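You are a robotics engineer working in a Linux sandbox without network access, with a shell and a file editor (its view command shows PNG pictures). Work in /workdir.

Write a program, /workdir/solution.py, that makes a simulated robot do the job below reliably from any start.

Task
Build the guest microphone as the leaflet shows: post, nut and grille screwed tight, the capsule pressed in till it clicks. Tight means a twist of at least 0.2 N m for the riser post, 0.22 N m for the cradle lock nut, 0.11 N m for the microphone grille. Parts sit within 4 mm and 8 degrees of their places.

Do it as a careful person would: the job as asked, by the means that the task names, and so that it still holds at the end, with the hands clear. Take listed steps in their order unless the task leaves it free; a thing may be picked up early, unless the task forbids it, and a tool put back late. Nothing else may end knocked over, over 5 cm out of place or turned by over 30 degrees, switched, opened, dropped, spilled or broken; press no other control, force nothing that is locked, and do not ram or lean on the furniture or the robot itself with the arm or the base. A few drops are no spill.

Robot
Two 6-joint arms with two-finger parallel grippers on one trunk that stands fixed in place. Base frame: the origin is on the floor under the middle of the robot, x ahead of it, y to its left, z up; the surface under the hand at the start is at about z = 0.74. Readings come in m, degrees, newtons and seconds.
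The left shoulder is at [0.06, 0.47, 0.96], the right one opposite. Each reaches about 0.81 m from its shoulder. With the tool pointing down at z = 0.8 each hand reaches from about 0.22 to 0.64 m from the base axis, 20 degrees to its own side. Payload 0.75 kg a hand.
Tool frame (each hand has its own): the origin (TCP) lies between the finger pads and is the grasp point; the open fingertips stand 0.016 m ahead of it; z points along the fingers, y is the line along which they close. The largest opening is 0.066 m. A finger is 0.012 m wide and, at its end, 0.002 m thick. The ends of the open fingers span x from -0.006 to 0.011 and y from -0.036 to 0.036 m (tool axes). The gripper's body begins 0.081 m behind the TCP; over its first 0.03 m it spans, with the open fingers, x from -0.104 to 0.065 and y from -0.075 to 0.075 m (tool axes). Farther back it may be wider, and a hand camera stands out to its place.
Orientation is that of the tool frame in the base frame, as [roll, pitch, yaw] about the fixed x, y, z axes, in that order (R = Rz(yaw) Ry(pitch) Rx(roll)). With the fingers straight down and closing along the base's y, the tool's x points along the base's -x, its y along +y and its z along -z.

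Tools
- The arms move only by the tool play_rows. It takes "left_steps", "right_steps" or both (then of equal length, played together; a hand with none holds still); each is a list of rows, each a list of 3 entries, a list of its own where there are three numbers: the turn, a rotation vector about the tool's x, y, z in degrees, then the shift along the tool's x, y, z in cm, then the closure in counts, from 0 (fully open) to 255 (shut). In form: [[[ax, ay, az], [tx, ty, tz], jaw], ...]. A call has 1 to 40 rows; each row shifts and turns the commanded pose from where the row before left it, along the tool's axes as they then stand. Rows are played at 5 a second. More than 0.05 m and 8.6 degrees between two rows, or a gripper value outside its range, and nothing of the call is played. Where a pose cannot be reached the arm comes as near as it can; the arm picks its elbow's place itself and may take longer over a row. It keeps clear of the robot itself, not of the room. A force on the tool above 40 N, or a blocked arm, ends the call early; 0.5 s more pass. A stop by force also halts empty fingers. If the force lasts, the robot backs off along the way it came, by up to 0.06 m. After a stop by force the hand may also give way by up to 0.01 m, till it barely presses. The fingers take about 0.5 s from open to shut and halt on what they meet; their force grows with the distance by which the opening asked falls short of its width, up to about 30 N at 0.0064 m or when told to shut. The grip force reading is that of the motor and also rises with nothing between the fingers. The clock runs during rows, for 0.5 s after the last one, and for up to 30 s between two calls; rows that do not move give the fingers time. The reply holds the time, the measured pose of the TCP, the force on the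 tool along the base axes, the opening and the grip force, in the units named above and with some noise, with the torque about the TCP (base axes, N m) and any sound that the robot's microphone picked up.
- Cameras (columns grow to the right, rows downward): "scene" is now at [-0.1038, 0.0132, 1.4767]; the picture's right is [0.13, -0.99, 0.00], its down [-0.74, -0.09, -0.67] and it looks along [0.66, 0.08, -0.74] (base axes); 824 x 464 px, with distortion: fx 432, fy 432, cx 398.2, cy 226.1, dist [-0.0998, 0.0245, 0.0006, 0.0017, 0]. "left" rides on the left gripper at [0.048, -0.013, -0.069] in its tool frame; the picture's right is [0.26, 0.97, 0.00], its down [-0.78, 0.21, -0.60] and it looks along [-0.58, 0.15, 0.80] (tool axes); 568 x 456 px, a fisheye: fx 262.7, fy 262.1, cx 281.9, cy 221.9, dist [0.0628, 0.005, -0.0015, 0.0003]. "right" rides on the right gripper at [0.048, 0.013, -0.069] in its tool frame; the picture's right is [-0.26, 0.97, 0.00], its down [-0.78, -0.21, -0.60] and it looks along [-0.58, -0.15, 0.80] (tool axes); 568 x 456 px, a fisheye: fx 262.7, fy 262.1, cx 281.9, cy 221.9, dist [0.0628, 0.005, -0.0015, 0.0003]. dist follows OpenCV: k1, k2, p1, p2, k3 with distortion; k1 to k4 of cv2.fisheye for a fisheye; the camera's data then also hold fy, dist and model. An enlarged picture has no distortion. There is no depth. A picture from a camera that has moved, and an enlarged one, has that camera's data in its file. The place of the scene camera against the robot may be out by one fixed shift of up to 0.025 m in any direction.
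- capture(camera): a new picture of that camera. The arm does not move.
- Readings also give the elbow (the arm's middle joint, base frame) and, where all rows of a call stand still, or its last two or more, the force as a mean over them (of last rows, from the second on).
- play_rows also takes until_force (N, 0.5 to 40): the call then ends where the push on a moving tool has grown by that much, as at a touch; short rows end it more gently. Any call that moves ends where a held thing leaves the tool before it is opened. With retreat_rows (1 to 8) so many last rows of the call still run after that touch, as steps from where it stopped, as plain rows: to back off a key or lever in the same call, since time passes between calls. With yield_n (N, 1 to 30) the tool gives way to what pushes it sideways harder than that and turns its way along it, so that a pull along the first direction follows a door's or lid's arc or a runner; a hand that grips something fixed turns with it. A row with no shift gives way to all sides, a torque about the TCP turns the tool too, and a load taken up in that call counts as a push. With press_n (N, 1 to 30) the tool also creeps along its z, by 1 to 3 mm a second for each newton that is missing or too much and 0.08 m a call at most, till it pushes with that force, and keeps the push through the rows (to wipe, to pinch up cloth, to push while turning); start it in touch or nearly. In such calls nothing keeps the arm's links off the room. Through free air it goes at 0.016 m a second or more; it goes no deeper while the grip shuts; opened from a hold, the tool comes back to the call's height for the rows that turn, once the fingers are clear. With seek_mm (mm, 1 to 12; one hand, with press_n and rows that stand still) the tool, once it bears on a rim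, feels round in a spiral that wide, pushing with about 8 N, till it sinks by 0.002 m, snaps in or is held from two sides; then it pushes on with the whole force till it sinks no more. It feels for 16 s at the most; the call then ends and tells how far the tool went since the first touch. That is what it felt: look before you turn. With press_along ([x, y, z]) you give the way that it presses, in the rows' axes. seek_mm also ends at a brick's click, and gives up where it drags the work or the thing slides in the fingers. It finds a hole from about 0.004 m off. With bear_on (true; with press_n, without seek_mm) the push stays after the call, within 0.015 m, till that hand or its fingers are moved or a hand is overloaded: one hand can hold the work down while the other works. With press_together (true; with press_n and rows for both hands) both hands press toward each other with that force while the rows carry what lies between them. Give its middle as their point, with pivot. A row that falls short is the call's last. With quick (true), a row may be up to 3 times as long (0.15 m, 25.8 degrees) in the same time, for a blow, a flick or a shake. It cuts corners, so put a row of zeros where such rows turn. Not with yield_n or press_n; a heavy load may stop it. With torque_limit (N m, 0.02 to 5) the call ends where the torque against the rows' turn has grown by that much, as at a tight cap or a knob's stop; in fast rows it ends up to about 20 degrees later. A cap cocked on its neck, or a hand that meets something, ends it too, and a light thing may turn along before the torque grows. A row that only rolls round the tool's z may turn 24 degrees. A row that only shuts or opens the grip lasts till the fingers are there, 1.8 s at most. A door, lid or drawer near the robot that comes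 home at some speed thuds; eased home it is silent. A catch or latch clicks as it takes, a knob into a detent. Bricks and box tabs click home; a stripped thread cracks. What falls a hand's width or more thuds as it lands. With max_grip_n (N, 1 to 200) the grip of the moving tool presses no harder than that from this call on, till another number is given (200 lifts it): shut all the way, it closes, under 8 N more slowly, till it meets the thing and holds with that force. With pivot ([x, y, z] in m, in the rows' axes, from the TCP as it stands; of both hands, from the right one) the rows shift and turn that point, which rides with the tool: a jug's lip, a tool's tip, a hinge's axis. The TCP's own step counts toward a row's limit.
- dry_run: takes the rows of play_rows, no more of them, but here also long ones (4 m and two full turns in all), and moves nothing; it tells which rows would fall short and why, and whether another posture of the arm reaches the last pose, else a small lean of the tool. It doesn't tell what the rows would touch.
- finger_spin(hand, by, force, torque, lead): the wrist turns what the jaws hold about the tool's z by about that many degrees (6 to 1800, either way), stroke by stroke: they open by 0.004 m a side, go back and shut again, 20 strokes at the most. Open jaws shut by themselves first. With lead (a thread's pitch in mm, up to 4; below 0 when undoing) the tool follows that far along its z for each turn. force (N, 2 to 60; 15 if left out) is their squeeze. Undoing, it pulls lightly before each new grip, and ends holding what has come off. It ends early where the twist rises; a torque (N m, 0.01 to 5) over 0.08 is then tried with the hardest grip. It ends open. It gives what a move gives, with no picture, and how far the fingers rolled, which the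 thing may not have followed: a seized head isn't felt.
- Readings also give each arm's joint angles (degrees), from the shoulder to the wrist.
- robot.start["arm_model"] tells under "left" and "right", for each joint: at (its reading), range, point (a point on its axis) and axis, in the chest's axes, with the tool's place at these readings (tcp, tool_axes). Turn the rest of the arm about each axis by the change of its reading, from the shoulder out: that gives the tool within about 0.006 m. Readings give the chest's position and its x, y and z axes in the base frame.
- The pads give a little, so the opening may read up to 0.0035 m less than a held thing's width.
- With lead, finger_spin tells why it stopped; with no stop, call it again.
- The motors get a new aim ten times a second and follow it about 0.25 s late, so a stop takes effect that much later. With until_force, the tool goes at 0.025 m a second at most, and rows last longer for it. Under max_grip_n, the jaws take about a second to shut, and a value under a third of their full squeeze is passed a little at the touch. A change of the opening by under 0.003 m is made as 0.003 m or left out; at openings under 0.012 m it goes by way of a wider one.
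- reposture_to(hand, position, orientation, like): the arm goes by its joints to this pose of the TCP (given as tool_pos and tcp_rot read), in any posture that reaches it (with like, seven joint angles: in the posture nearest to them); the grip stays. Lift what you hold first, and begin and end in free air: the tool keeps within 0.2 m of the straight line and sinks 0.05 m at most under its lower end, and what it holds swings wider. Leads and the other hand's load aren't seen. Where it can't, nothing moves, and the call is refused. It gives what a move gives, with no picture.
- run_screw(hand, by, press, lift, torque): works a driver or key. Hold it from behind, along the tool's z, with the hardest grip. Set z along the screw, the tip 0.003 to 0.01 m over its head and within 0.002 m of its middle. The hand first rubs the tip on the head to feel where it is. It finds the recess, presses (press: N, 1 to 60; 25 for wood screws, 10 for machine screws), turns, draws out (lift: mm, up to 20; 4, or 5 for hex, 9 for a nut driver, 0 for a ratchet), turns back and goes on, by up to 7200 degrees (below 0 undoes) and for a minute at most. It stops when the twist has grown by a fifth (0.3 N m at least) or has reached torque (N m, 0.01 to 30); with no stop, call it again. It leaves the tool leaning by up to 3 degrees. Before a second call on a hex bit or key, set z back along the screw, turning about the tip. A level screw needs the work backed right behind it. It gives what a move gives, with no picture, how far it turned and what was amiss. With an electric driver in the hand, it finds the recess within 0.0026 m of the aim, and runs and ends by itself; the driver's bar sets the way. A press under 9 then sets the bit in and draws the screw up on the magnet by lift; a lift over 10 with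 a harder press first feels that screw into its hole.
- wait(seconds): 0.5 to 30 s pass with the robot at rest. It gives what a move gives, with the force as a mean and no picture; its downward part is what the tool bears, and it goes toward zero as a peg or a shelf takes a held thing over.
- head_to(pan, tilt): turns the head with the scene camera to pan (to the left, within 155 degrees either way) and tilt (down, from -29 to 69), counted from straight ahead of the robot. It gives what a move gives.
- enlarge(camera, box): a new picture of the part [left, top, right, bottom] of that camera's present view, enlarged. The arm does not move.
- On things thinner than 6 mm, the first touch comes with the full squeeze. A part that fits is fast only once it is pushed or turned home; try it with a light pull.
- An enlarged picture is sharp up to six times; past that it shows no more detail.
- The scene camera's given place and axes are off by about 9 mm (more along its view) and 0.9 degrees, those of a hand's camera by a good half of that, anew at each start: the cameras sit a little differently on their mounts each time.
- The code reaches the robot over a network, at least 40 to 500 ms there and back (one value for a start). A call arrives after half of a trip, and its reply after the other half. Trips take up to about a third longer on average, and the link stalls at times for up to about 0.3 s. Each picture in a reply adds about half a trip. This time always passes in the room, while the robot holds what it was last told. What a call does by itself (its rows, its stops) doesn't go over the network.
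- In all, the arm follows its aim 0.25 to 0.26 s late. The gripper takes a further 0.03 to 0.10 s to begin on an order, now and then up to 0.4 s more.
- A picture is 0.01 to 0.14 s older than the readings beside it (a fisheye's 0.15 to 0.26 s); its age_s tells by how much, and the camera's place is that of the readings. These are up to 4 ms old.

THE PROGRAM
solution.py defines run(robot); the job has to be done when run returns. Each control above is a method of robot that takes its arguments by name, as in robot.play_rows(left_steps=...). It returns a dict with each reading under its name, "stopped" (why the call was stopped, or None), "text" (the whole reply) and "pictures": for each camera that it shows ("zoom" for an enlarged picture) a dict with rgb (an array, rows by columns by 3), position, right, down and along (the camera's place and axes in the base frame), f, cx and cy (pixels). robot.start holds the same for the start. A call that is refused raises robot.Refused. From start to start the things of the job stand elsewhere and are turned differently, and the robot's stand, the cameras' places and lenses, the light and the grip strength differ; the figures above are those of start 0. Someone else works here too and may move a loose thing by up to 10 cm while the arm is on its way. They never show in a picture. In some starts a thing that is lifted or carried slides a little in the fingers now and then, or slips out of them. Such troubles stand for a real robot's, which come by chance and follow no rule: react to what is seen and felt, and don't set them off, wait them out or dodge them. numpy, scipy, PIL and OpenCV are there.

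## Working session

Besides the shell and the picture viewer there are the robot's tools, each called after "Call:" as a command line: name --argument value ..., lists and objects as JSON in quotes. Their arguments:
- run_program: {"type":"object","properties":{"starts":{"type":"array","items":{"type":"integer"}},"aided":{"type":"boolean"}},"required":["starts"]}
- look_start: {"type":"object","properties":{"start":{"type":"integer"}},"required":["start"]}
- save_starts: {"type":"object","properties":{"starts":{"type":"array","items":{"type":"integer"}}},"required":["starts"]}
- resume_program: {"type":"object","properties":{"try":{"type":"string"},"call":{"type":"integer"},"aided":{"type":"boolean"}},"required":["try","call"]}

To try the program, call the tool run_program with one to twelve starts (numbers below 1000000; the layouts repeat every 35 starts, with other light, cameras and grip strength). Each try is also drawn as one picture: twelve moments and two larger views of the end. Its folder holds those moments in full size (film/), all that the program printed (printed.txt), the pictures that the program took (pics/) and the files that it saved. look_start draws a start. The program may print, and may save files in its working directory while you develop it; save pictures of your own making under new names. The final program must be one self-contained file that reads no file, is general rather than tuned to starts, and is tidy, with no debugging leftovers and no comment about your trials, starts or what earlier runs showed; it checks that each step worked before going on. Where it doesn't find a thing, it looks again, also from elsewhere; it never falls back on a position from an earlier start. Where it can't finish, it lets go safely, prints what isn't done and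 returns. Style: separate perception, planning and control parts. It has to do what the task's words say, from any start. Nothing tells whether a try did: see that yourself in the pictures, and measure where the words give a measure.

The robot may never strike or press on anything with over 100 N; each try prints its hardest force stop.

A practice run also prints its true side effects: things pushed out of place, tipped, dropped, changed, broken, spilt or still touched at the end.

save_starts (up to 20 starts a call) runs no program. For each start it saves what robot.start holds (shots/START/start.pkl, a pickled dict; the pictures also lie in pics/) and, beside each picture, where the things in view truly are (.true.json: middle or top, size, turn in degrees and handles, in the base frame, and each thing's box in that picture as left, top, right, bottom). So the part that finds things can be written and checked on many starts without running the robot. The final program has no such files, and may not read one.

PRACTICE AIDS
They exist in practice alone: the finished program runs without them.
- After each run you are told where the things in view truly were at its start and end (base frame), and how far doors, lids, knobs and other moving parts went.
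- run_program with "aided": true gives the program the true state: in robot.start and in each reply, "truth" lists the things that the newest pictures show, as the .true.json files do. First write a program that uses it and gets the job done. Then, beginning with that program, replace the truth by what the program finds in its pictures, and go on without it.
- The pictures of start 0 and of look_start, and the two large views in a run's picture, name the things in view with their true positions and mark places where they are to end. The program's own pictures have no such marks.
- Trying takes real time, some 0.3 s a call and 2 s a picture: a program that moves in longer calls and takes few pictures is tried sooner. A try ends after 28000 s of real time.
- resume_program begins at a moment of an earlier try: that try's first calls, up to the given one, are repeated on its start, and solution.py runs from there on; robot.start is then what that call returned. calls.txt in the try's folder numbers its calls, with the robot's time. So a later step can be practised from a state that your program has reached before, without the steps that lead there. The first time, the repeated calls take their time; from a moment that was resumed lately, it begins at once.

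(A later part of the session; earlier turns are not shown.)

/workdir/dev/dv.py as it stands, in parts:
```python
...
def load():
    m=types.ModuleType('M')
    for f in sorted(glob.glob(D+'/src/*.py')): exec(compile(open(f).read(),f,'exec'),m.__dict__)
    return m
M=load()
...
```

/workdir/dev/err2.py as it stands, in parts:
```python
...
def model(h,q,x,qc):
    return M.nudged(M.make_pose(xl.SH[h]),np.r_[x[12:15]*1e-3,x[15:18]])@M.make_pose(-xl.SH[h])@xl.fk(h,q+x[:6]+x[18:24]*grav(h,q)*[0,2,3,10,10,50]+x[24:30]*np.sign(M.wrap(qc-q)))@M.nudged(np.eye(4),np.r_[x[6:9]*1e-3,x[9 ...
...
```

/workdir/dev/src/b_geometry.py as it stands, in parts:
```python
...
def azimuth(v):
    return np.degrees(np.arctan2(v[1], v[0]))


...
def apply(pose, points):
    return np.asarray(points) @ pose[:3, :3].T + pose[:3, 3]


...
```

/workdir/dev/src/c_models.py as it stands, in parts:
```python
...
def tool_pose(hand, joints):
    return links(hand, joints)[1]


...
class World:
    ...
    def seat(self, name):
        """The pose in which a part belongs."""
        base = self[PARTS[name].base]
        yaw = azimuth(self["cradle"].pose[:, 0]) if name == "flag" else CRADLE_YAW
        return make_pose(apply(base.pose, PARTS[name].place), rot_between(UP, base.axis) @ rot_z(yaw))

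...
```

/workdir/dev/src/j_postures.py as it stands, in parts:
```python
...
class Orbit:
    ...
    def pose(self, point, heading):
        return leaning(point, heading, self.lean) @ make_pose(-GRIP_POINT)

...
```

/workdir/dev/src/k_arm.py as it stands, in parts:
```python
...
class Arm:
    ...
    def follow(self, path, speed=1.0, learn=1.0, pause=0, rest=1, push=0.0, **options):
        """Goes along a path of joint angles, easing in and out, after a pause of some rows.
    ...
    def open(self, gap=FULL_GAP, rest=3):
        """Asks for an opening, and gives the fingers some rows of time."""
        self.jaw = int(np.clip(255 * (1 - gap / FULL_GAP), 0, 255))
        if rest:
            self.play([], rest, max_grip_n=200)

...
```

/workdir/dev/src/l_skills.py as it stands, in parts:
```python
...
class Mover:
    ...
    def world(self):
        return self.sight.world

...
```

View /workdir/dev/v/a.png

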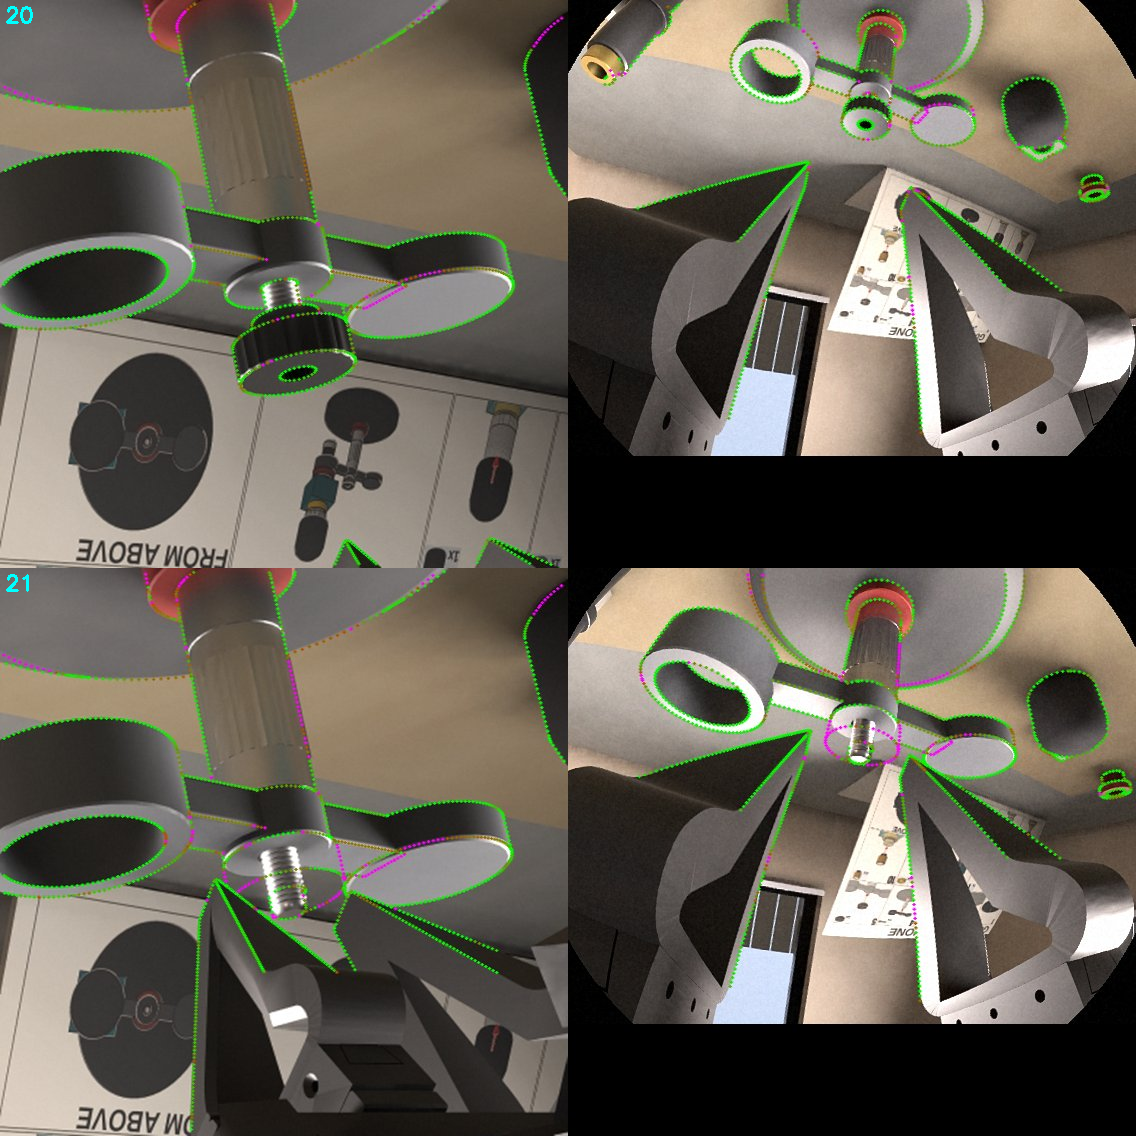

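```bash
cd /workdir; dev/see 042_start19 1 50 51; cd dev; cat > t8.py <<'E'
import sys,pickle,glob,numpy as np
import dv; from dv import M
sys.modules['M']=M
np.set_printoptions(precision=1,suppress=True,linewidth=200)
d=np.loadtxt(f'../runs/042_start{sys.argv[1]}/follow.txt')
f=sorted(glob.glob(f'../runs/042_start{sys.argv[1]}/ck_*.pkl'),key=lambda s:int(s.split('ck_')[1].split('_')[0]))[2]
class U(pickle.Unpickler):
    def persistent_load(s,i): return None if i[0]=='robot' else M.SHAPES[i[1]]
job=U(open(f,'rb')).load()[3]
a=job.arms['left']; seat=job.world.seat('nut')[:3,3]
on=False;n=0
for r in d:
    if r[0]!=1: continue
    j0,goal,aim,side,b0,j1=r[3:39].reshape(6,6); F=r[39:42]
    g,p=(M.apply(a.model.pose(j),M.GRIP_POINT)-seat for j in (goal,j1))
    if np.linalg.norm(g-[0,0,.017])<.006 and r[1]==0 and n<int(sys.argv[2]):
        n+=1; P=a.model.pose(j1)
        print(int(r[2]),'goal',g*1e3,'got',p*1e3,'head %.0f'%M.azimuth(P[:3,2]),'tilt y %.1f'%np.degrees(P[2,1]),'F',F,j1)
E
python t8.py 14 24; echo; python t8.py 19 24
```

```text
0 goal [ 0.2 -0.3 19.5] got [ 0.9  2.9 16.4] head 8 tilt y 0.4 F [-4.7  6.3  0. ] [-49.7  57.4  38.4  31.1  66.3 -64.3]
0 goal [ 0.2 -0.3 17.5] got [ 1.3  0.8 16.5] head 7 tilt y 0.3 F [-1.5  1.5  0.7] [-49.8  57.9  37.4  31.1  66.6 -64.2]
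0 goal [ 0.2 -0.3 17.5] got [ 0.2 -0.4 15.3] head 7 tilt y 0.0 F [ 3.  -4.1 -0.7] [-49.9  58.   37.3  30.7  66.5 -64.3]
0 goal [ 0.2 -0.3 17.5] got [-0.1  0.7 13. ] head 7 tilt y 0.4 F [ 4.9 -6.5 -1.2] [-49.9  57.9  38.   30.9  66.2 -64.3]
1 goal [ 0.3 -0.4 17.4] got [-3.6 -4.1 19.8] head -95 tilt y -0.7 F [-2.9  1.6  0.5] [-32.1  60.7  31.6 -34.2  71.5  68. ]
0 goal [ 0.2 -0.3 17.5] got [-0.1 -0.7 20.7] head 6 tilt y -0.5 F [-3.5  5.4 -0.6] [-49.9  56.7  39.1  31.   65.4 -64.7]
0 goal [ 0.2 -0.3 17.2] got [ 0.4 -0.6 18.1] head 7 tilt y -0.1 F [-4.2  4.9 -1. ] [-50.   57.7  37.5  31.1  66.5 -64.7]
1 goal [ 0.3 -0.4 17.1] got [ 0.1 -1.1 17.5] head -94 tilt y -0.6 F [-3.1  2.6  0.9] [-31.7  61.2  31.2 -34.2  71.5  68.2]
0 goal [ 0.2 -0.3 17.2] got [-0.4 -0.9 17.4] head 7 tilt y -0.0 F [-3.9  5.3  0.1] [-49.9  57.5  37.9  30.7  66.2 -64.1]
1 goal [ 0.3 -0.4 16.8] got [ 0.5 -0.8 16.5] head -94 tilt y -0.7 F [-4.8  3.3  1.2] [-31.8  61.7  30.2 -33.9  72.   67.7]
0 goal [ 0.2 -0.3 16.8] got [-0.9 -0.  16.5] head 7 tilt y 0.1 F [-4.3  5.6 -0.3] [-50.   57.1  39.   31.1  65.5 -64.4]
1 goal [ 0.3 -0.4 16.4] got [ 0.1 -2.7 17.2] head -94 tilt y -0.3 F [-1.3 -0.3  0.8] [-31.9  61.4  30.9 -34.2  71.4  68.3]
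0 goal [ 0.2 -0.3 16.5] got [ 0.1 -0.5 16.9] head 7 tilt y -0.1 F [-5.4  5.1  1.1] [-49.9  57.7  37.7  30.9  66.3 -64.6]
1 goal [ 0.3 -0.4 16.1] got [ 0.3 -2.5 15. ] head -94 tilt y -0.3 F [-3.1  1.9  0. ] [-31.9  61.9  30.2 -33.9  71.7  68.3]
0 goal [ 0.2 -0.3 16.1] got [ 1.2 -0.3 15.3] head 7 tilt y 0.2 F [-4.6  5.3 -1. ] [-49.9  58.1  37.2  30.9  66.4 -64. ]
0 goal [ 1.2 -0.3 15.3] got [ 1.7 -1.  14.9] head 7 tilt y 0.2 F [-4.7  5.8 -0.3] [-49.9  58.6  36.3  30.9  66.9 -64. ]

0 goal [ 0.7 -1.1 19.6] got [ 2.1 -3.3 19.5] head 3 tilt y -0.1 F [-1.5  2.4 -0.4] [-56.3  68.   16.9  30.9  79.8 -63.7]
0 goal [ 0.6 -1.1 17.5] got [ 0.9 -2.5 12. ] head 3 tilt y -0.6 F [ 2.  -1.7 -2.2] [-56.2  65.6  22.9  31.   76.7 -65.9]
0 goal [ 0.6 -1.1 17.5] got [ 1.3 -2.8 14.7] head 3 tilt y -0.5 F [ 1.6 -1.8 -1.6] [-56.2  65.3  23.   30.9  76.5 -65.3]
0 goal [ 0.6 -1.1 17.5] got [ 3.4 -4.3 32.2] head 2 tilt y -1.4 F [ 0.1 -1.2 -0.3] [-56.2  66.4  17.9  30.8  79.3 -64.2]
1 goal [ 0.7 -1.1 17.6] got [ 3.2 -6.6 29. ] head -95 tilt y 0.1 F [ 2.9 -3.5  5.8] [-38.7  63.1  25.4 -31.9  74.3  59.7]
0 goal [ 0.6 -1.1 17.5] got [ 4.7 -5.  23.7] head 2 tilt y -1.3 F [ 0.6 -0.4 -0.3] [-56.2  66.   20.4  31.2  77.2 -64.9]
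0 goal [ 0.6 -1.2 17.2] got [ 2.4 -4.4 24.7] head 2 tilt y -1.1 F [ 0.6  0.3 -0.5] [-56.2  66.4  19.   30.5  78.6 -64.3]
0 goal [ 0.6 -1.2 17.2] got [ 1.8 -4.1 15.2] head 2 tilt y -1.0 F [ 1.5 -1.4 -2.1] [-56.2  65.5  22.7  30.7  76.3 -65.5]
0 goal [ 0.6 -1.2 17.2] got [ 3.9 -3.9 24.7] head 2 tilt y -0.9 F [ 1.2 -1.4 -1. ] [-56.2  66.1  19.8  31.2  78.  -64.6]
1 goal [ 0.7 -1.1 17.3] got [ 1.8 -5.2 27.8] head -95 tilt y -0.2 F [ 0.1 -0.2  4.4] [-38.7  62.2  27.3 -32.   73.7  59.9]
0 goal [ 0.6 -1.2 17.2] got [ 4.3 -6.  28.2] head 1 tilt y -1.6 F [-1.1 -0.7  0.8] [-56.1  66.   19.3  30.7  77.8 -64.2]
0 goal [ 0.6 -1.1 16.9] got [ 3.4 -4.4 18.8] head 2 tilt y -1.2 F [ 1.6 -3.9 -0.9] [-56.2  65.5  22.3  31.3  76.4 -65.8]
0 goal [ 0.6 -1.1 16.9] got [ 0.9 -1.4 17.6] head 3 tilt y -0.3 F [ 3.2 -3.6 -0.5] [-56.2  65.1  22.8  31.   77.2 -65.4]
1 goal [ 0.7 -1.1 16.9] got [-0.7 -5.1 19.8] head -97 tilt y -0.8 F [ 3.  -1.6  4.1] [-38.7  64.   25.1 -32.   75.3  60.3]
0 goal [ 0.6 -1.1 16.9] got [ 2.1 -6.6 24.4] head 2 tilt y -0.7 F [ 3.1 -4.   5.7] [-56.6  67.5  17.2  31.4  79.2 -64. ]
0 goal [ 0.6 -1.1 16.5] got [  3.5 -10.4  28.8] head -0 tilt y -2.5 F [ 1.6 -3.5  3.6] [-56.3  67.   17.3  30.2  78.1 -64.1]
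0 goal [ 0.6 -1.1 16.5] got [ 3.9 -8.5 29.2] head -0 tilt y -2.5 F [-0.9 -0.2 -0.6] [-56.3  64.8  21.9  31.2  76.  -65.8]
0 goal [ 0.6 -1.1 16.5] got [ 2.5 -3.3 17.5] head 3 tilt y -0.8 F [-2.   3.7 -0.5] [-56.2  66.6  20.1  30.8  78.  -65.1]
1 goal [ 0.7 -1.1 16.6] got [-1.3 -6.7 15. ] head -97 tilt y -1.1 F [-3.9  1.8 -0.3] [-39.   64.3  25.2 -31.5  74.8  59.1]
0 goal [ 0.6 -1.1 16.5] got [ 6.  -4.3 21.9] head 2 tilt y -1.7 F [ 0.1 -1.1  0. ] [-56.   65.9  20.8  31.1  76.8 -65.6]
0 goal [ 0.6 -1.1 16.2] got [ 3.8 -2.3 20.1] head 3 tilt y -0.7 F [ 0.4  0.1 -1.4] [-56.   66.3  20.1  30.7  78.  -64.6]
0 goal [ 0.6 -1.1 16.2] got [ 2.5 -4.1 15.6] head 2 tilt y -1.1 F [ 3.3 -6.2 -1.1] [-56.1  65.4  22.7  30.9  76.2 -65.6]
0 goal [ 0.6 -1.1 16.2] got [ 3.5 -4.6 24.6] head 2 tilt y -1.2 F [ 0.7 -0.5 -0.5] [-56.2  66.3  19.3  30.9  78.2 -64.6]
1 goal [ 0.7 -1.1 16.2] got [ 2.5 -7.9 27.9] head -95 tilt y 0.1 F [-2.2  2.7  5.4] [-38.7  63.1  25.7 -32.1  74.   59.8]
```

View /workdir/dev/v/a.png

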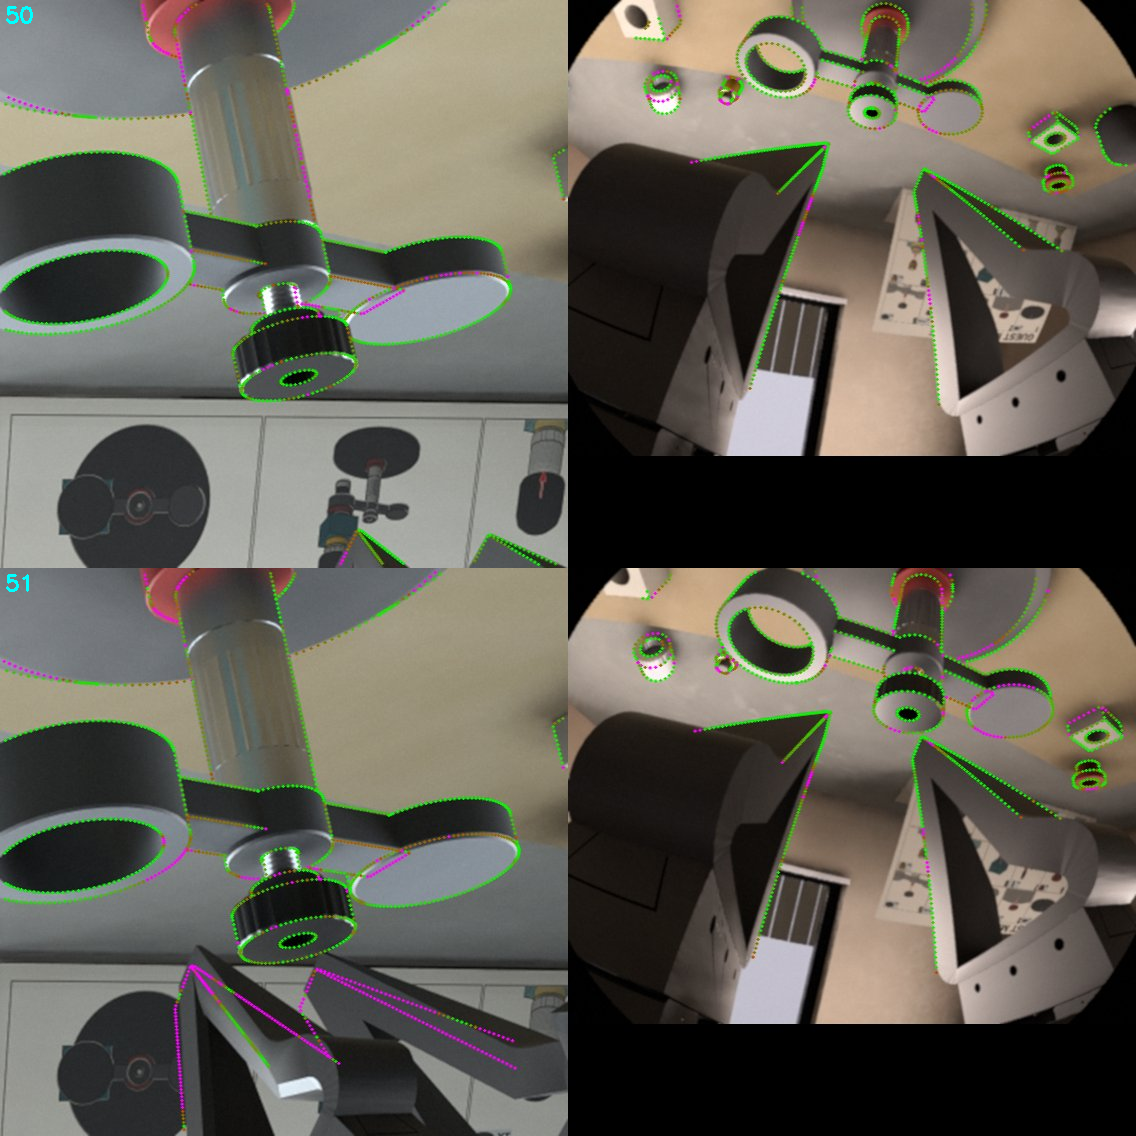

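```bash
cd /workdir/dev
cat > t9.py <<'E'
import sys,numpy as np
import dv; from dv import M
np.set_printoptions(precision=2,suppress=True,linewidth=200)
for s in (0,3,4,7,14,16,19):
  d=np.loadtxt(f'../runs/042_start{s}/follow.txt')[:1200]
  for h,hand in ((1,'left'),(0,'right')):
    r=d[(d[:,0]==h)&(d[:,2]==0)]
    j0,goal,aim,side,b0,j1=r[:,3:39].reshape(-1,6,6).transpose(1,0,2)
    e=aim-j1; out=[]
    for k in range(6):
        m=(abs(goal-j0).max(1)>4)&(abs(side[:,k])>.99)&(abs(e[:,k])<6)
        lift,el=np.radians(j1[:,1]+11.3),np.radians(j1[:,1]+j1[:,2])
        X=np.c_[np.ones(len(e)),side[:,k]]
        if k in(1,2): X=np.c_[X,np.sin(lift)-.7,np.sin(el)-.9]
        w=m*1.0
        for _ in range(8):
            c=np.linalg.lstsq(X*w[:,None],e[:,k]*w,rcond=None)[0]; res=e[:,k]-X@c; sd=1.48*np.median(abs(res[m])); w=m/np.sqrt(1+(res/2/sd)**2)
        out.append(f'{c[0]:5.2f} {c[1]:5.2f} ({sd:.2f})')
    print(s,hand[0],int(m.sum()),' | '.join(out))
E
python t9.py
```

```text
0 l 119  0.09  0.07 (0.17) | -0.05  0.94 (0.45) | -0.28  0.39 (0.43) | -0.03  0.09 (0.33) | -0.12  0.30 (0.39) |  0.02  0.05 (0.32)
0 r 45  0.04  0.10 (0.15) | -0.20  0.79 (0.19) | -0.42  0.34 (0.21) | -0.44  0.16 (0.28) | -0.11  0.16 (0.33) |  0.23  0.18 (0.44)
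3 l 138  0.11  0.16 (0.13) | -0.76  0.81 (0.34) |  0.12  0.42 (0.34) | -0.44  0.10 (0.33) | -0.16  0.06 (0.40) |  0.27  0.11 (0.43)
3 r 32  0.30 -0.01 (0.37) | -0.52  0.80 (0.20) |  0.65  0.28 (0.37) | -0.59  0.16 (0.68) | -0.12  0.25 (0.38) |  0.36  0.27 (1.07)
4 l 83 -0.03  0.13 (0.17) | -0.22  1.00 (0.27) |  0.00  0.35 (0.35) | -0.40  0.08 (0.32) |  0.22  0.16 (0.34) |  0.15 -0.05 (0.28)
4 r 33  0.00  0.14 (0.13) | -0.69  0.56 (0.16) |  0.37  0.47 (0.30) | -0.03 -0.02 (0.44) |  0.00 -0.01 (0.36) | -0.01  0.10 (0.53)
7 l 112  0.04  0.17 (0.09) | -0.92  0.82 (0.42) |  0.64  0.31 (0.71) | -0.30  0.20 (0.28) | -0.22 -0.00 (0.43) |  0.02  0.26 (0.40)
7 r 54  0.00  0.08 (0.15) | -0.44  0.83 (0.18) | -0.13  0.33 (0.24) | -0.27  0.12 (0.34) | -0.15  0.11 (0.32) |  0.01  0.18 (0.26)
14 l 65 -0.08  0.11 (0.10) | -0.32  0.98 (0.36) | -0.24  0.53 (0.49) | -0.31  0.19 (0.28) | -0.01  0.20 (0.40) |  0.08  0.18 (0.26)
14 r 13  0.50 -0.14 (0.30) | -0.54  0.77 (0.32) | -0.23  0.56 (0.11) | -0.73  0.14 (0.46) |  0.24  0.26 (0.23) |  0.58  0.20 (0.49)
16 l 107  0.11  0.06 (0.11) | -0.21  0.85 (0.34) |  0.06  0.30 (0.62) |  0.08  0.08 (0.32) | -0.31  0.08 (0.43) | -0.26  0.14 (0.49)
16 r 45  0.08  0.11 (0.17) | -0.38  0.75 (0.25) |  0.12  0.40 (0.28) | -0.35  0.11 (0.51) | -0.06  0.05 (0.38) |  0.06  0.13 (0.44)
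19 l 82 -0.01  0.21 (0.13) | -0.93  0.64 (0.46) |  0.92  0.10 (0.75) |  0.18  0.08 (0.34) | -0.48  0.03 (0.58) | -0.34  0.29 (0.56)
19 r 49  0.16  0.20 (0.09) | -0.38  0.77 (0.23) |  0.24  0.32 (0.42) | -0.45  0.12 (0.37) | -0.09 -0.01 (0.32) |  0.04 -0.11 (0.61)
```

```bash
cd /workdir/dev; cat > t10.py <<'E'
import sys,numpy as np
import dv; from dv import M
np.set_printoptions(precision=1,suppress=True,linewidth=200)
rows=[]
for s in (0,3,7,14,16,19):
  d=np.loadtxt(f'../runs/042_start{s}/follow.txt')
  for i,r in enumerate(d):
    if r[2] or r[1]: continue
    hand='left' if r[0] else 'right'
    j0,goal,aim,side,b0,j1=r[3:39].reshape(6,6)
    P=[M.apply(M.tool_pose(hand,j),M.GRIP_POINT) for j in (j0,goal,j1)]
    mv=abs(goal-j0).max()
    if mv<1e-6: continue
    kind=0 if np.linalg.norm(P[1]-P[0])<.012 and mv<8 else 1 if np.linalg.norm(P[1]-P[0])<.015 else 2
    e=(P[2]-P[1])*1e3
    rows.append((kind,goal[2],np.hypot(*e[:2]),e[2],s))
R=np.array(rows)
for kind,nm in enumerate(('small','orbit back','long')):
  for lo,hi in ((0,27),(27,35),(35,42),(42,50),(50,60),(60,75),(75,180)):
    m=(R[:,0]==kind)&(R[:,1]>=lo)&(R[:,1]<hi)
    if m.sum()>4: print(nm,lo,hi,m.sum(),'side 50/90',np.percentile(R[m,2],[50,90]),'z 5/25/50/75/95',np.percentile(R[m,3],[5,25,50,75,95]),sorted(set(R[m,4].astype(int).tolist())))
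E
python t10.py; sed -n '/checkpoint washer/,/checkpoint post/p' ../runs/042_start16/dbg.txt | cut -c1-250;  sed -n '/checkpoint washer/,/checkpoint post/p' ../runs/042_start0/dbg.txt | grep -v examine | cut -c1-250
```

```text
small 0 27 54 side 50/90 [1.4 3.7] z 5/25/50/75/95 [-5.2 -3.9 -1.2  2.7  9.8] [19]
small 27 35 54 side 50/90 [1.2 2.6] z 5/25/50/75/95 [-6.9 -2.1  0.7  2.9  5.6] [0, 7, 16, 19]
small 35 42 51 side 50/90 [0.8 1.7] z 5/25/50/75/95 [-4.4 -1.1  0.3  1.5  4.3] [7, 14, 16]
small 42 50 61 side 50/90 [1.  1.6] z 5/25/50/75/95 [-1.3 -0.5 -0.3 -0.1  1.4] [0, 3, 7, 19]
small 50 60 159 side 50/90 [0.9 1.7] z 5/25/50/75/95 [-2.8 -0.9 -0.3  0.2  2.2] [0, 3, 7, 14, 16, 19]
small 60 75 248 side 50/90 [1.  1.9] z 5/25/50/75/95 [-2.1 -0.3 -0.1  0.4  2.1] [0, 3, 7, 14, 16, 19]
small 75 180 629 side 50/90 [1.  1.9] z 5/25/50/75/95 [-2.1 -0.3 -0.   0.6  1.8] [0, 3, 7, 14, 16, 19]
orbit back 0 27 31 side 50/90 [2.8 6. ] z 5/25/50/75/95 [-1.5  2.1  5.6  8.8 11.6] [19]
orbit back 27 35 34 side 50/90 [0.9 1.9] z 5/25/50/75/95 [-0.8 -0.2  0.3  0.7  4.9] [0, 7, 16, 19]
orbit back 35 42 60 side 50/90 [1.  1.6] z 5/25/50/75/95 [-1.  -0.4  0.2  0.9  3.5] [7, 14, 16]
orbit back 42 50 26 side 50/90 [1.4 2.6] z 5/25/50/75/95 [-2.5 -0.4 -0.2  0.1  0.4] [0, 3, 19]
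orbit back 50 60 83 side 50/90 [0.9 1.9] z 5/25/50/75/95 [-0.8 -0.4 -0.1  0.5  2.6] [0, 3, 7, 14, 16, 19]
orbit back 60 75 42 side 50/90 [1. 2.] z 5/25/50/75/95 [-2.1 -0.5 -0.   0.6  3.7] [0, 3, 7, 14]
orbit back 75 180 51 side 50/90 [1.4 2.3] z 5/25/50/75/95 [-2.7 -1.1 -0.3  0.3  3.5] [0, 3, 7, 14, 16, 19]
long 0 27 5 side 50/90 [4.3 8.1] z 5/25/50/75/95 [-9.7 -6.  -0.1 12.3 12.4] [0, 19]
long 27 35 18 side 50/90 [0.9 1.7] z 5/25/50/75/95 [-4.1  0.9  4.2  5.2  7.1] [0, 7, 16, 19]
long 35 42 24 side 50/90 [1.7 2.9] z 5/25/50/75/95 [-6.9 -3.9 -0.6  2.9  5.7] [0, 3, 7, 14, 16, 19]
long 42 50 35 side 50/90 [1.3 2.7] z 5/25/50/75/95 [-12.7  -6.5  -2.1   0.6   3.7] [0, 3, 7, 14, 16, 19]
long 50 60 32 side 50/90 [1.6 4.4] z 5/25/50/75/95 [-8.5 -4.4 -0.3  1.4  5.2] [0, 3, 7, 14, 16, 19]
long 60 75 64 side 50/90 [1.5 2.5] z 5/25/50/75/95 [-8.  -3.7 -1.1  0.6  2.4] [0, 3, 7, 14, 16, 19]
long 75 180 365 side 50/90 [2.1 4.6] z 5/25/50/75/95 [-5.1 -1.5  0.1  1.8  5.7] [0, 3, 7, 14, 16, 19]
== checkpoint washer call 106 t 188.2
move post [106 t188]
 plan_move <left post final=False lean 10 cam 0.2 h38.0 c0.9 [-22  29 109   4  34 143]> <left post final=True lean 80 cam -1.0 h38.0 c0.6 [ -57   55   83  123   49 -148]>
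  examine o004 post 0.62 err [-1  0 -1] tilt 91/90 yaw -83 
 grasp True gap 21.0 sq 30.1
 insert <left post final=True lean 80 cam -1.0 h38.0 c0.6 [ -57   55   83  123   50 -148]> [114 t207]
  examine o005 post 0.75 err [0 0 0] tilt 1/1 yaw 154 misfit s1.0 h20.7 t0.9 y0.0
  lower 14.0..4.0 got 10.9 s1.8 F3
  feel 10.9 -> 7.3 in 1 F[ 1.1 -0.8 -2.4] foot:[505 -15 772]y-90t0 post:[ 1  0 80]y153t1
 examine o006 post 0.72 err [0 0 1] tilt 0/0 yaw 153 misfit s0.8 h5.5 t0.3 y0.0
run_down post 0.0008 [132 t233]
 plan_orbit <orbit left lean 35 3..-97>
 examine o007 post 0.78 err [0 0 1] tilt 0/0 yaw 153 misfit s0.6 h5.5 t0.4 y0.0
 examine o008 post 0.79 err [0 0 0] tilt 0/0 yaw 28 misfit s1.2 h4.1 t0.5 y0.0
 examine o009 post 0.74 err [0 0 0] tilt 1/0 yaw -104 misfit s1.4 h2.4 t0.8 y0.0
 examine o010 post 0.76 err [ 0 -1  0] tilt 1/0 yaw -129 misfit s1.4 h1.1 t0.8 y0.0
 examine o011 post 0.71 err [ 0 -1  1] tilt 1/0 yaw 158 misfit s1.5 h0.9 t0.9 y0.0
tighten post [218 t453]
 plan_orbit <orbit right lean 60 34..-16>
 examine o012 post 0.68 err [0 0 0] tilt 0/0 yaw 158 misfit s0.6 h0.3 t0.1 y0.0
 tug 21.0/0.26 21.0/0.22 21.3/0.42 21.3/0.35 21.3/0.25 21.3/0.42 21.3/0.32 21.0/0.32 h-0.3 foot:[505 -16 772]y-90t0 post:[ 0  0 73]y130t0 cradle:[-104  315    9]y-90t0 nut:[-50 272   6]y-7t0
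  seek foot
 examine o013 post 0.74 err [0 0 1] tilt 0/0 yaw 130 misfit s0.9 h0.5 t0.4 y0.0
 tug 21.0/0.20 20.3/0.15 19.9/0.32 19.9/0.32 19.9/0.34 19.9/0.49 19.9/0.40 19.9/0.44 h-0.2 foot:[505 -17 772]y-90t0 post:[ 0  0 73]y99t0 cradle:[-104  316    9]y-90t0 nut:[-50 273   6]y-7t0
  seek foot
 examine o014 post 0.73 err [0 1 1] tilt 0/0 yaw 99 misfit s0.8 h0.5 t0.5 y0.0
 tug 20.3/0.37 20.3/0.38 21.0/0.36 h-0.1 foot:[505 -16 772]y-90t0 post:[ 0  0 73]y94t0 cradle:[-104  315    9]y-90t0 nut:[-50 272   6]y-7t0
** post misfit s0.8 h0.5 t0.5 y0.0 foot:[505 -16 772]y-90t0 post:[ 0  0 73]y94t0
== checkpoint post call 299 t 571.4
== checkpoint washer call 90 t 174.0
move post [90 t174]
 plan_move <left post final=False lean 14 cam 0.2 h30.0 c2.5 [-13  60  47   8  82  -9]> <left post final=True lean 80 cam -1.0 h30.0 c1.2 [ -59   54   88  117   57 -147]>
   seek post
 grasp False gap 33.3 sq 0.1
move post [93 t181]
 plan_move <left post final=False lean 3 cam -0.1 h38.0 c0.9 [-10  50  68  -1  58  -3]> <left post final=False lean 5 cam -0.1 h38.0 c0.8 [-54  38  91   5  47 -65]>
 grasp True gap 21.0 sq 30.1
 set_down <left post final=False lean 5 cam -0.1 h38.0 c0.8 [-53  38  91   5  47 -65]> [101 t196]
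  lower 6.0..-2.0 got 0.3 s1.1 F6
  seek post
move post [113 t215]
 plan_move <left post final=False lean 12 cam 0.2 h38.0 c1.0 [-47  44  81 -12  61 -51]> <left post final=True lean 80 cam -1.0 h38.0 c0.6 [ -59   53   88  117   56 -147]>
   seek post
 grasp True gap 21.0 sq 30.3
 insert <left post final=True lean 80 cam -1.0 h38.0 c0.6 [ -59   53   88  117   56 -147]> [123 t232]
  lower 14.0..4.0 got 7.6 s1.5 F0
run_down post 0.0008 [142 t260]
 plan_orbit <orbit left lean 35 7..-93>
tighten post [213 t477]
 plan_orbit <orbit left lean 55 22..-28>
 tug 20.2/-0.11 20.2/-0.12 20.2/-0.07 20.2/-0.07 20.2/-0.13 20.2/-0.04 20.2/-0.01 20.2/-0.02 h0.1 foot:[504  36 772]y-90t0 post:[ 0  0 74]y174t0 cradle:[-131  311    9]y-112t0 nut:[-23 151   6]y100t0
  seek post
 tug 20.2/-0.11 20.2/-0.07 20.2/-0.13 20.2/-0.08 20.4/0.13 21.0/0.08 20.7/-0.02 20.7/-0.01 h0.0 foot:[503  36 772]y-91t0 post:[ 0  0 73]y138t0 cradle:[-130  311    9]y-112t0 nut:[-22 151   6]y100t0
 tug 20.4/-0.13 20.7/-0.05 20.7/-0.06 20.7/0.10 20.7/0.11 21.0/0.10 30.2/0.21 30.5/0.37 h-3.3 foot:[503  36 772]y-91t0 post:[ 0  0 73]y106t0 cradle:[-130  311    9]y-112t0 nut:[-22 151   6]y100t0
 # 277 play_rows ['stopped in row 5 (left hand): the held thing left the tool; the commanded pose is now the measured one']
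  seek post
 tug 21.6/0.03 21.3/-0.06 21.3/-0.02 20.4/-0.10 20.2/0.01 20.4/0.14 20.7/0.09 21.0/0.10 h0.0 foot:[503  36 772]y-91t0 post:[ 0  0 73]y96t0 cradle:[-130  311    9]y-112t0 nut:[-22 151   6]y100t0
 tug 21.0/0.11 21.3/-0.02 21.6/-0.07 21.3/-0.05 21.0/-0.05 20.4/-0.07 20.2/-0.01 20.7/0.05 h-0.3 foot:[502  38 772]y-91t0 post:[ 0  0 73]y91t0 cradle:[-129  309    9]y-112t0 nut:[-21 149   6]y100t0
 tug 20.7/0.08 21.3/0.05 21.6/0.03 21.6/0.01 21.3/-0.01 21.0/-0.10 20.2/-0.14 20.2/0.17 h-0.3 foot:[502  39 772]y-91t0 post:[ 0  0 73]y88t0 cradle:[-129  308    9]y-112t0 nut:[-21 148   6]y100t0
 tug 20.4/-0.02 20.7/0.20 21.3/0.05 21.6/0.05 21.3/0.01 21.3/-0.05 20.7/-0.03 20.2/0.05 h-0.3 foot:[502  40 772]y-91t0 post:[ 0  0 73]y84t0 cradle:[-129  307    9]y-112t0 nut:[-21 147   6]y100t0
 tug 20.4/-0.03 20.7/0.05 21.0/0.09 21.3/-0.04 21.6/0.02 21.3/0.01 20.7/-0.07 20.4/0.04 h-0.4 foot:[501  40 772]y-92t0 post:[ 0  0 73]y82t0 cradle:[-128  308    9]y-112t0 nut:[-21 147   6]y100t0
 tug 20.4/-0.05 20.4/0.06 21.0/0.12 21.3/0.06 21.6/-0.01 21.3/-0.02 21.0/0.01 20.4/-0.05 h-0.4 foot:[501  40 772]y-92t0 post:[ 0  0 73]y80t0 cradle:[-128  308    9]y-112t0 nut:[-21 147   6]y100t0
 tug 20.4/-0.15 20.2/0.10 20.7/0.16 21.3/0.10 21.6/-0.00 21.6/0.05 21.3/-0.00 20.7/0.02 h-0.3 foot:[501  40 772]y-92t0 post:[ 0  0 73]y77t0 cradle:[-128  308    9]y-112t0 nut:[-21 148   6]y100t0
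 tug 20.7/-0.20 19.9/-0.07 20.2/0.09 20.7/0.25 21.0/0.23 21.6/0.05 21.3/0.01 21.0/0.02 h-0.4 foot:[501  41 772]y-92t0 post:[ 0  0 73]y75t0 cradle:[-128  307    9]y-112t0 nut:[-21 147   6]y100t0
 # 549 play_rows ['stopped in row 3 (left hand): the held thing left the tool; the commanded pose is now the measured one']
 tug 21.0/-0.08 30.2/-0.10 20.2/0.14 20.4/0.27 20.7/0.36 h2.2 foot:[498  43 772]y-93t0 post:[ 0  0 73]y75t0 cradle:[-125  305    9]y-112t0 nut:[-18 145   6]y100t0
** post misfit s0.0 h0.4 t2.2 y0.0 foot:[498  43 772]y-93t0 post:[ 0  0 73]y75t0
== checkpoint post call 558 t 1035.7
```

```bash
cd /workdir/dev; for s in 3 7 14 19 4; do echo "== $s"; sed -n '/checkpoint washer/,/checkpoint post/p' ../runs/042_start$s/dbg.txt | grep -E "tug|orbit|!!|examine.*post" | sed -e 's/ cradle:.*//' -e 's/examine o[0-9]* post//' -e 's/err.*yaw/yaw/' -e 's/foot:\[\([0-9]*\) *\([-0-9]*\) 772\]/f\1,\2 /' -e 's/post:\[.*\]/p/' | awk '/misfit/{printf "%s ",$3" "$6; next}{print ""; printf "%s",$0" | "}' | cut -c1-230 | head -14; echo; done
```

```text
== 3

   0.60 yaw -93  | 111 h18.3 111 h5.6 
 plan_orbit <orbit left lean 30 -36..-126> | 111 h5.5 22 h4.0 -68 h2.4 -157 h0.9 
 plan_orbit <orbit left lean 50 -76..-121> | -157 h0.6 
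 tug 21.1/0.12 20.1/0.14 20.1/0.16 20.1/0.18 20.1/0.14 20.1/0.16 20.1/0.10 h0.1 f505,85 y-90t0 py171t0 | 171 h0.8 
 tug 20.1/0.19 20.1/0.18 20.1/0.24 20.1/0.19 20.1/0.15 20.1/0.14 20.1/0.17 h-0.1 f505,85 y-90t0 py126t0 | 126 h0.8 
 tug 20.1/0.37 20.5/0.32 21.1/0.34 h0.1 f505,85 y-90t0 py119t0 | 

== 7

   0.66 yaw -103  | 144 h20.0 142 h5.6 
 plan_orbit <orbit left lean 35 -1..-101> | 142 h5.5 22 h4.2 -116 h2.4 -154 h1.1 133 h0.9 
 plan_orbit <orbit left lean 55 -63..-113> | 133 h-0.2 
 tug 20.4/0.11 20.4/0.16 20.4/0.30 20.4/0.25 20.4/0.34 20.2/0.32 20.2/0.34 20.2/0.24 h0.3 f455,-15 y-90t0 py91t0 | 91 h0.4 
 tug 20.4/0.16 20.4/0.16 20.4/0.29 20.4/0.29 21.0/0.30 21.2/0.29 21.4/0.29 21.4/0.23 h0.2 f455,-15 y-90t0 py72t0 | 72 h0.3 
 tug 21.4/0.18 21.0/0.13 20.4/0.08 20.4/0.22 20.8/0.29 21.0/0.38 21.4/0.25 21.4/0.23 h0.1 f454,-14 y-90t0 py68t0 | 68 h0.3 
 tug 21.4/0.24 21.2/0.19 20.8/0.14 20.4/0.23 20.4/0.33 21.0/0.34 21.2/0.30 21.4/0.23 h0.1 f454,-14 y-90t0 py65t0 | 65 h0.3 
 tug 21.4/0.21 21.4/0.22 21.0/0.17 20.6/0.18 20.4/0.27 20.6/0.28 21.0/0.27 21.4/0.28 h0.0 f454,-14 y-90t0 py62t0 | 62 h0.3 
 tug 21.4/0.28 21.4/0.23 21.4/0.21 21.0/0.15 20.4/0.14 20.4/0.31 21.0/0.33 21.2/0.34 h0.2 f454,-14 y-91t0 py58t0 | 59 h0.3 
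 tug 30.7/-0.01 30.4/0.39 30.2/0.33 21.2/0.36 21.0/0.42 20.4/0.36 20.8/0.39 21.2/0.31 h-0.1 f454,-14 y-90t0 py58t0 | 58 h0.3 
 tug 21.2/0.29 21.4/0.29 21.4/0.25 21.0/0.19 20.6/0.09 20.2/0.32 20.6/0.26 21.0/0.23 h-0.3 f454,-14 y-91t0 py55t0 | 

== 14

   0.65 yaw -32  | 87 h19.2 87 h5.6 
 plan_orbit <orbit left lean 35 9..-91> | 87 h5.6 -55 h4.1 169 h2.4 125 h1.0 91 h0.9 
 plan_orbit <orbit left lean 40 -16..-66> | 91 h0.8 
 tug 20.0/-0.00 20.0/0.12 20.5/0.23 20.5/0.19 20.8/0.27 h0.5 f555,35 y-90t0 py73t0 | 

== 19

   0.53 yaw -27  | 118 h18.1 119 h5.5 
 plan_orbit <orbit left lean 35 4..-96> | 119 h5.3 31 h4.1 -59 h2.6 -150 h1.1 125 h0.8 
 plan_orbit <orbit right lean 60 105..55> | 125 h0.4 
 tug 20.4/-0.14 20.4/-0.18 20.4/-0.09 20.4/-0.04 20.4/-0.04 20.4/0.03 20.4/0.04 20.4/0.01 h0.5 f504,-15 y-90t0 py79t0 | 79 h0.4 
 tug 20.4/-0.11 20.7/0.03 21.3/0.04 21.6/-0.05 21.6/-0.09 21.3/-0.02 20.7/-0.02 20.4/-0.08 h-0.1 f504,-15 y-90t0 py77t0 | 77 h0.5 
 tug 20.4/-0.33 20.7/-0.05 21.0/0.08 21.3/0.06 21.6/-0.02 21.6/0.07 21.0/-0.04 20.4/-0.07 h0.1 f503,-15 y-90t0 py74t0 | 74 h0.5 
 tug 20.4/-0.10 20.4/-0.02 21.0/0.09 21.3/0.08 21.6/0.04 21.6/0.01 21.3/0.02 20.7/-0.05 h0.2 f503,-16 y-91t0 py71t0 | 71 h0.5 
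 tug 20.7/-0.15 20.4/-0.12 20.7/0.06 21.3/0.14 21.6/-0.01 21.6/-0.05 21.3/0.04 21.0/0.07 h0.3 f503,-16 y-91t0 py70t0 | 70 h0.4 
 tug 20.7/-0.11 20.4/-0.07 20.4/0.08 21.0/0.13 21.3/0.00 21.6/0.05 21.3/0.05 21.0/0.06 h0.5 f503,-16 y-91t0 py68t0 | 68 h0.4 
 tug 21.0/-0.15 20.4/-0.06 20.4/-0.02 21.0/0.06 21.3/0.01 21.6/0.01 21.6/0.05 21.3/-0.04 h0.2 f503,-16 y-91t0 py65t0 | 66 h0.4 
 tug 21.3/-0.11 20.4/-0.15 20.1/0.03 20.7/0.11 21.3/0.12 21.6/0.05 21.6/0.06 21.3/-0.02 h0.2 f503,-16 y-91t0 py64t0 | 64 h0.4 
 tug 21.3/-0.12 20.7/-0.21 20.4/-0.13 20.7/0.07 21.3/0.09 21.6/-0.00 21.6/0.03 21.3/-0.05 h0.4 f502,-16 y-91t0 py63t0 | 63 h0.4 
 tug 21.3/-0.06 20.7/-0.22 20.1/-0.23 20.4/0.10 21.0/0.14 21.3/0.05 21.6/0.03 21.3/0.06 h0.4 f502,-17 y-91t0 py62t0 | 62 h0.4 

== 4

   0.61 yaw -77  | 155 h19.5 155 h5.9 
 plan_orbit <orbit right lean 35 101..1> | 155 h5.3 36 h3.7 -77 h2.1 -8 h1.0 -99 h0.7 
 plan_orbit <orbit left lean 55 23..-27> | -99 h0.9 
 tug 20.2/-0.13 20.2/-0.07 20.2/-0.12 20.2/-0.10 20.2/-0.04 20.2/-0.15 20.2/-0.11 20.2/-0.07 h0.4 f455,35 y-90t0 py-139t0 | -139 h0.7 
 tug 20.2/-0.14 20.2/-0.07 20.2/-0.05 20.2/-0.19 20.2/-0.07 20.2/-0.13 20.2/-0.07 20.2/-0.06 h0.1 f455,36 y-90t0 py175t0 | 175 h0.6 
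 tug 20.2/-0.10 20.2/-0.16 20.4/0.00 20.7/0.15 21.3/0.08 21.3/-0.05 21.3/-0.07 21.3/-0.03 h-0.1 f455,36 y-90t0 py149t0 | 149 h0.5 
 tug 21.3/-0.05 21.6/-0.02 21.6/-0.05 21.3/-0.05 20.7/-0.17 20.2/-0.09 20.2/0.04 20.2/0.11 h0.0 f455,36 y-90t0 py133t0 | 133 h0.5 
 tug 20.2/-0.00 20.4/0.06 20.7/0.09 20.7/0.18 21.0/0.11 21.6/0.02 21.6/0.01 21.3/-0.01 h0.1 f454,36 y-90t0 py116t0 | 116 h0.4 
 tug 21.3/-0.02 30.5/0.23 21.0/0.21 20.2/-0.02 20.4/0.05 20.4/-0.03 20.7/0.06 20.7/0.09 h-0.1 f454,37 y-91t0 py94t0 | 94 h0.3 
 tug 20.4/0.01 21.0/0.07 21.3/-0.01 21.6/-0.04 21.6/-0.06 21.0/-0.10 20.4/-0.18 20.2/0.02 h-0.1 f454,37 y-91t0 py87t0 | 87 h0.2 
 tug 20.2/-0.07 20.7/0.08 21.0/-0.03 30.8/0.25 21.6/-0.02 21.3/-0.05 21.0/-0.09 20.4/-0.11 h-0.2 f454,37 y-91t0 py83t0 | 83 h0.2 
 tug 20.2/-0.06 20.4/0.03 20.7/0.11 21.3/0.02 21.6/-0.04 21.6/-0.00 21.3/-0.03 20.7/-0.12 h-0.1 f453,38 y-91t0 py80t0 | 80 h0.1 
 tug 20.7/-0.17 20.2/-0.03 20.7/0.08 21.0/0.14 21.3/0.00 21.6/-0.11 21.3/-0.10 21.0/-0.07 h-0.3 f453,38 y-91t0 py76t0 | 76 h0.2 
```

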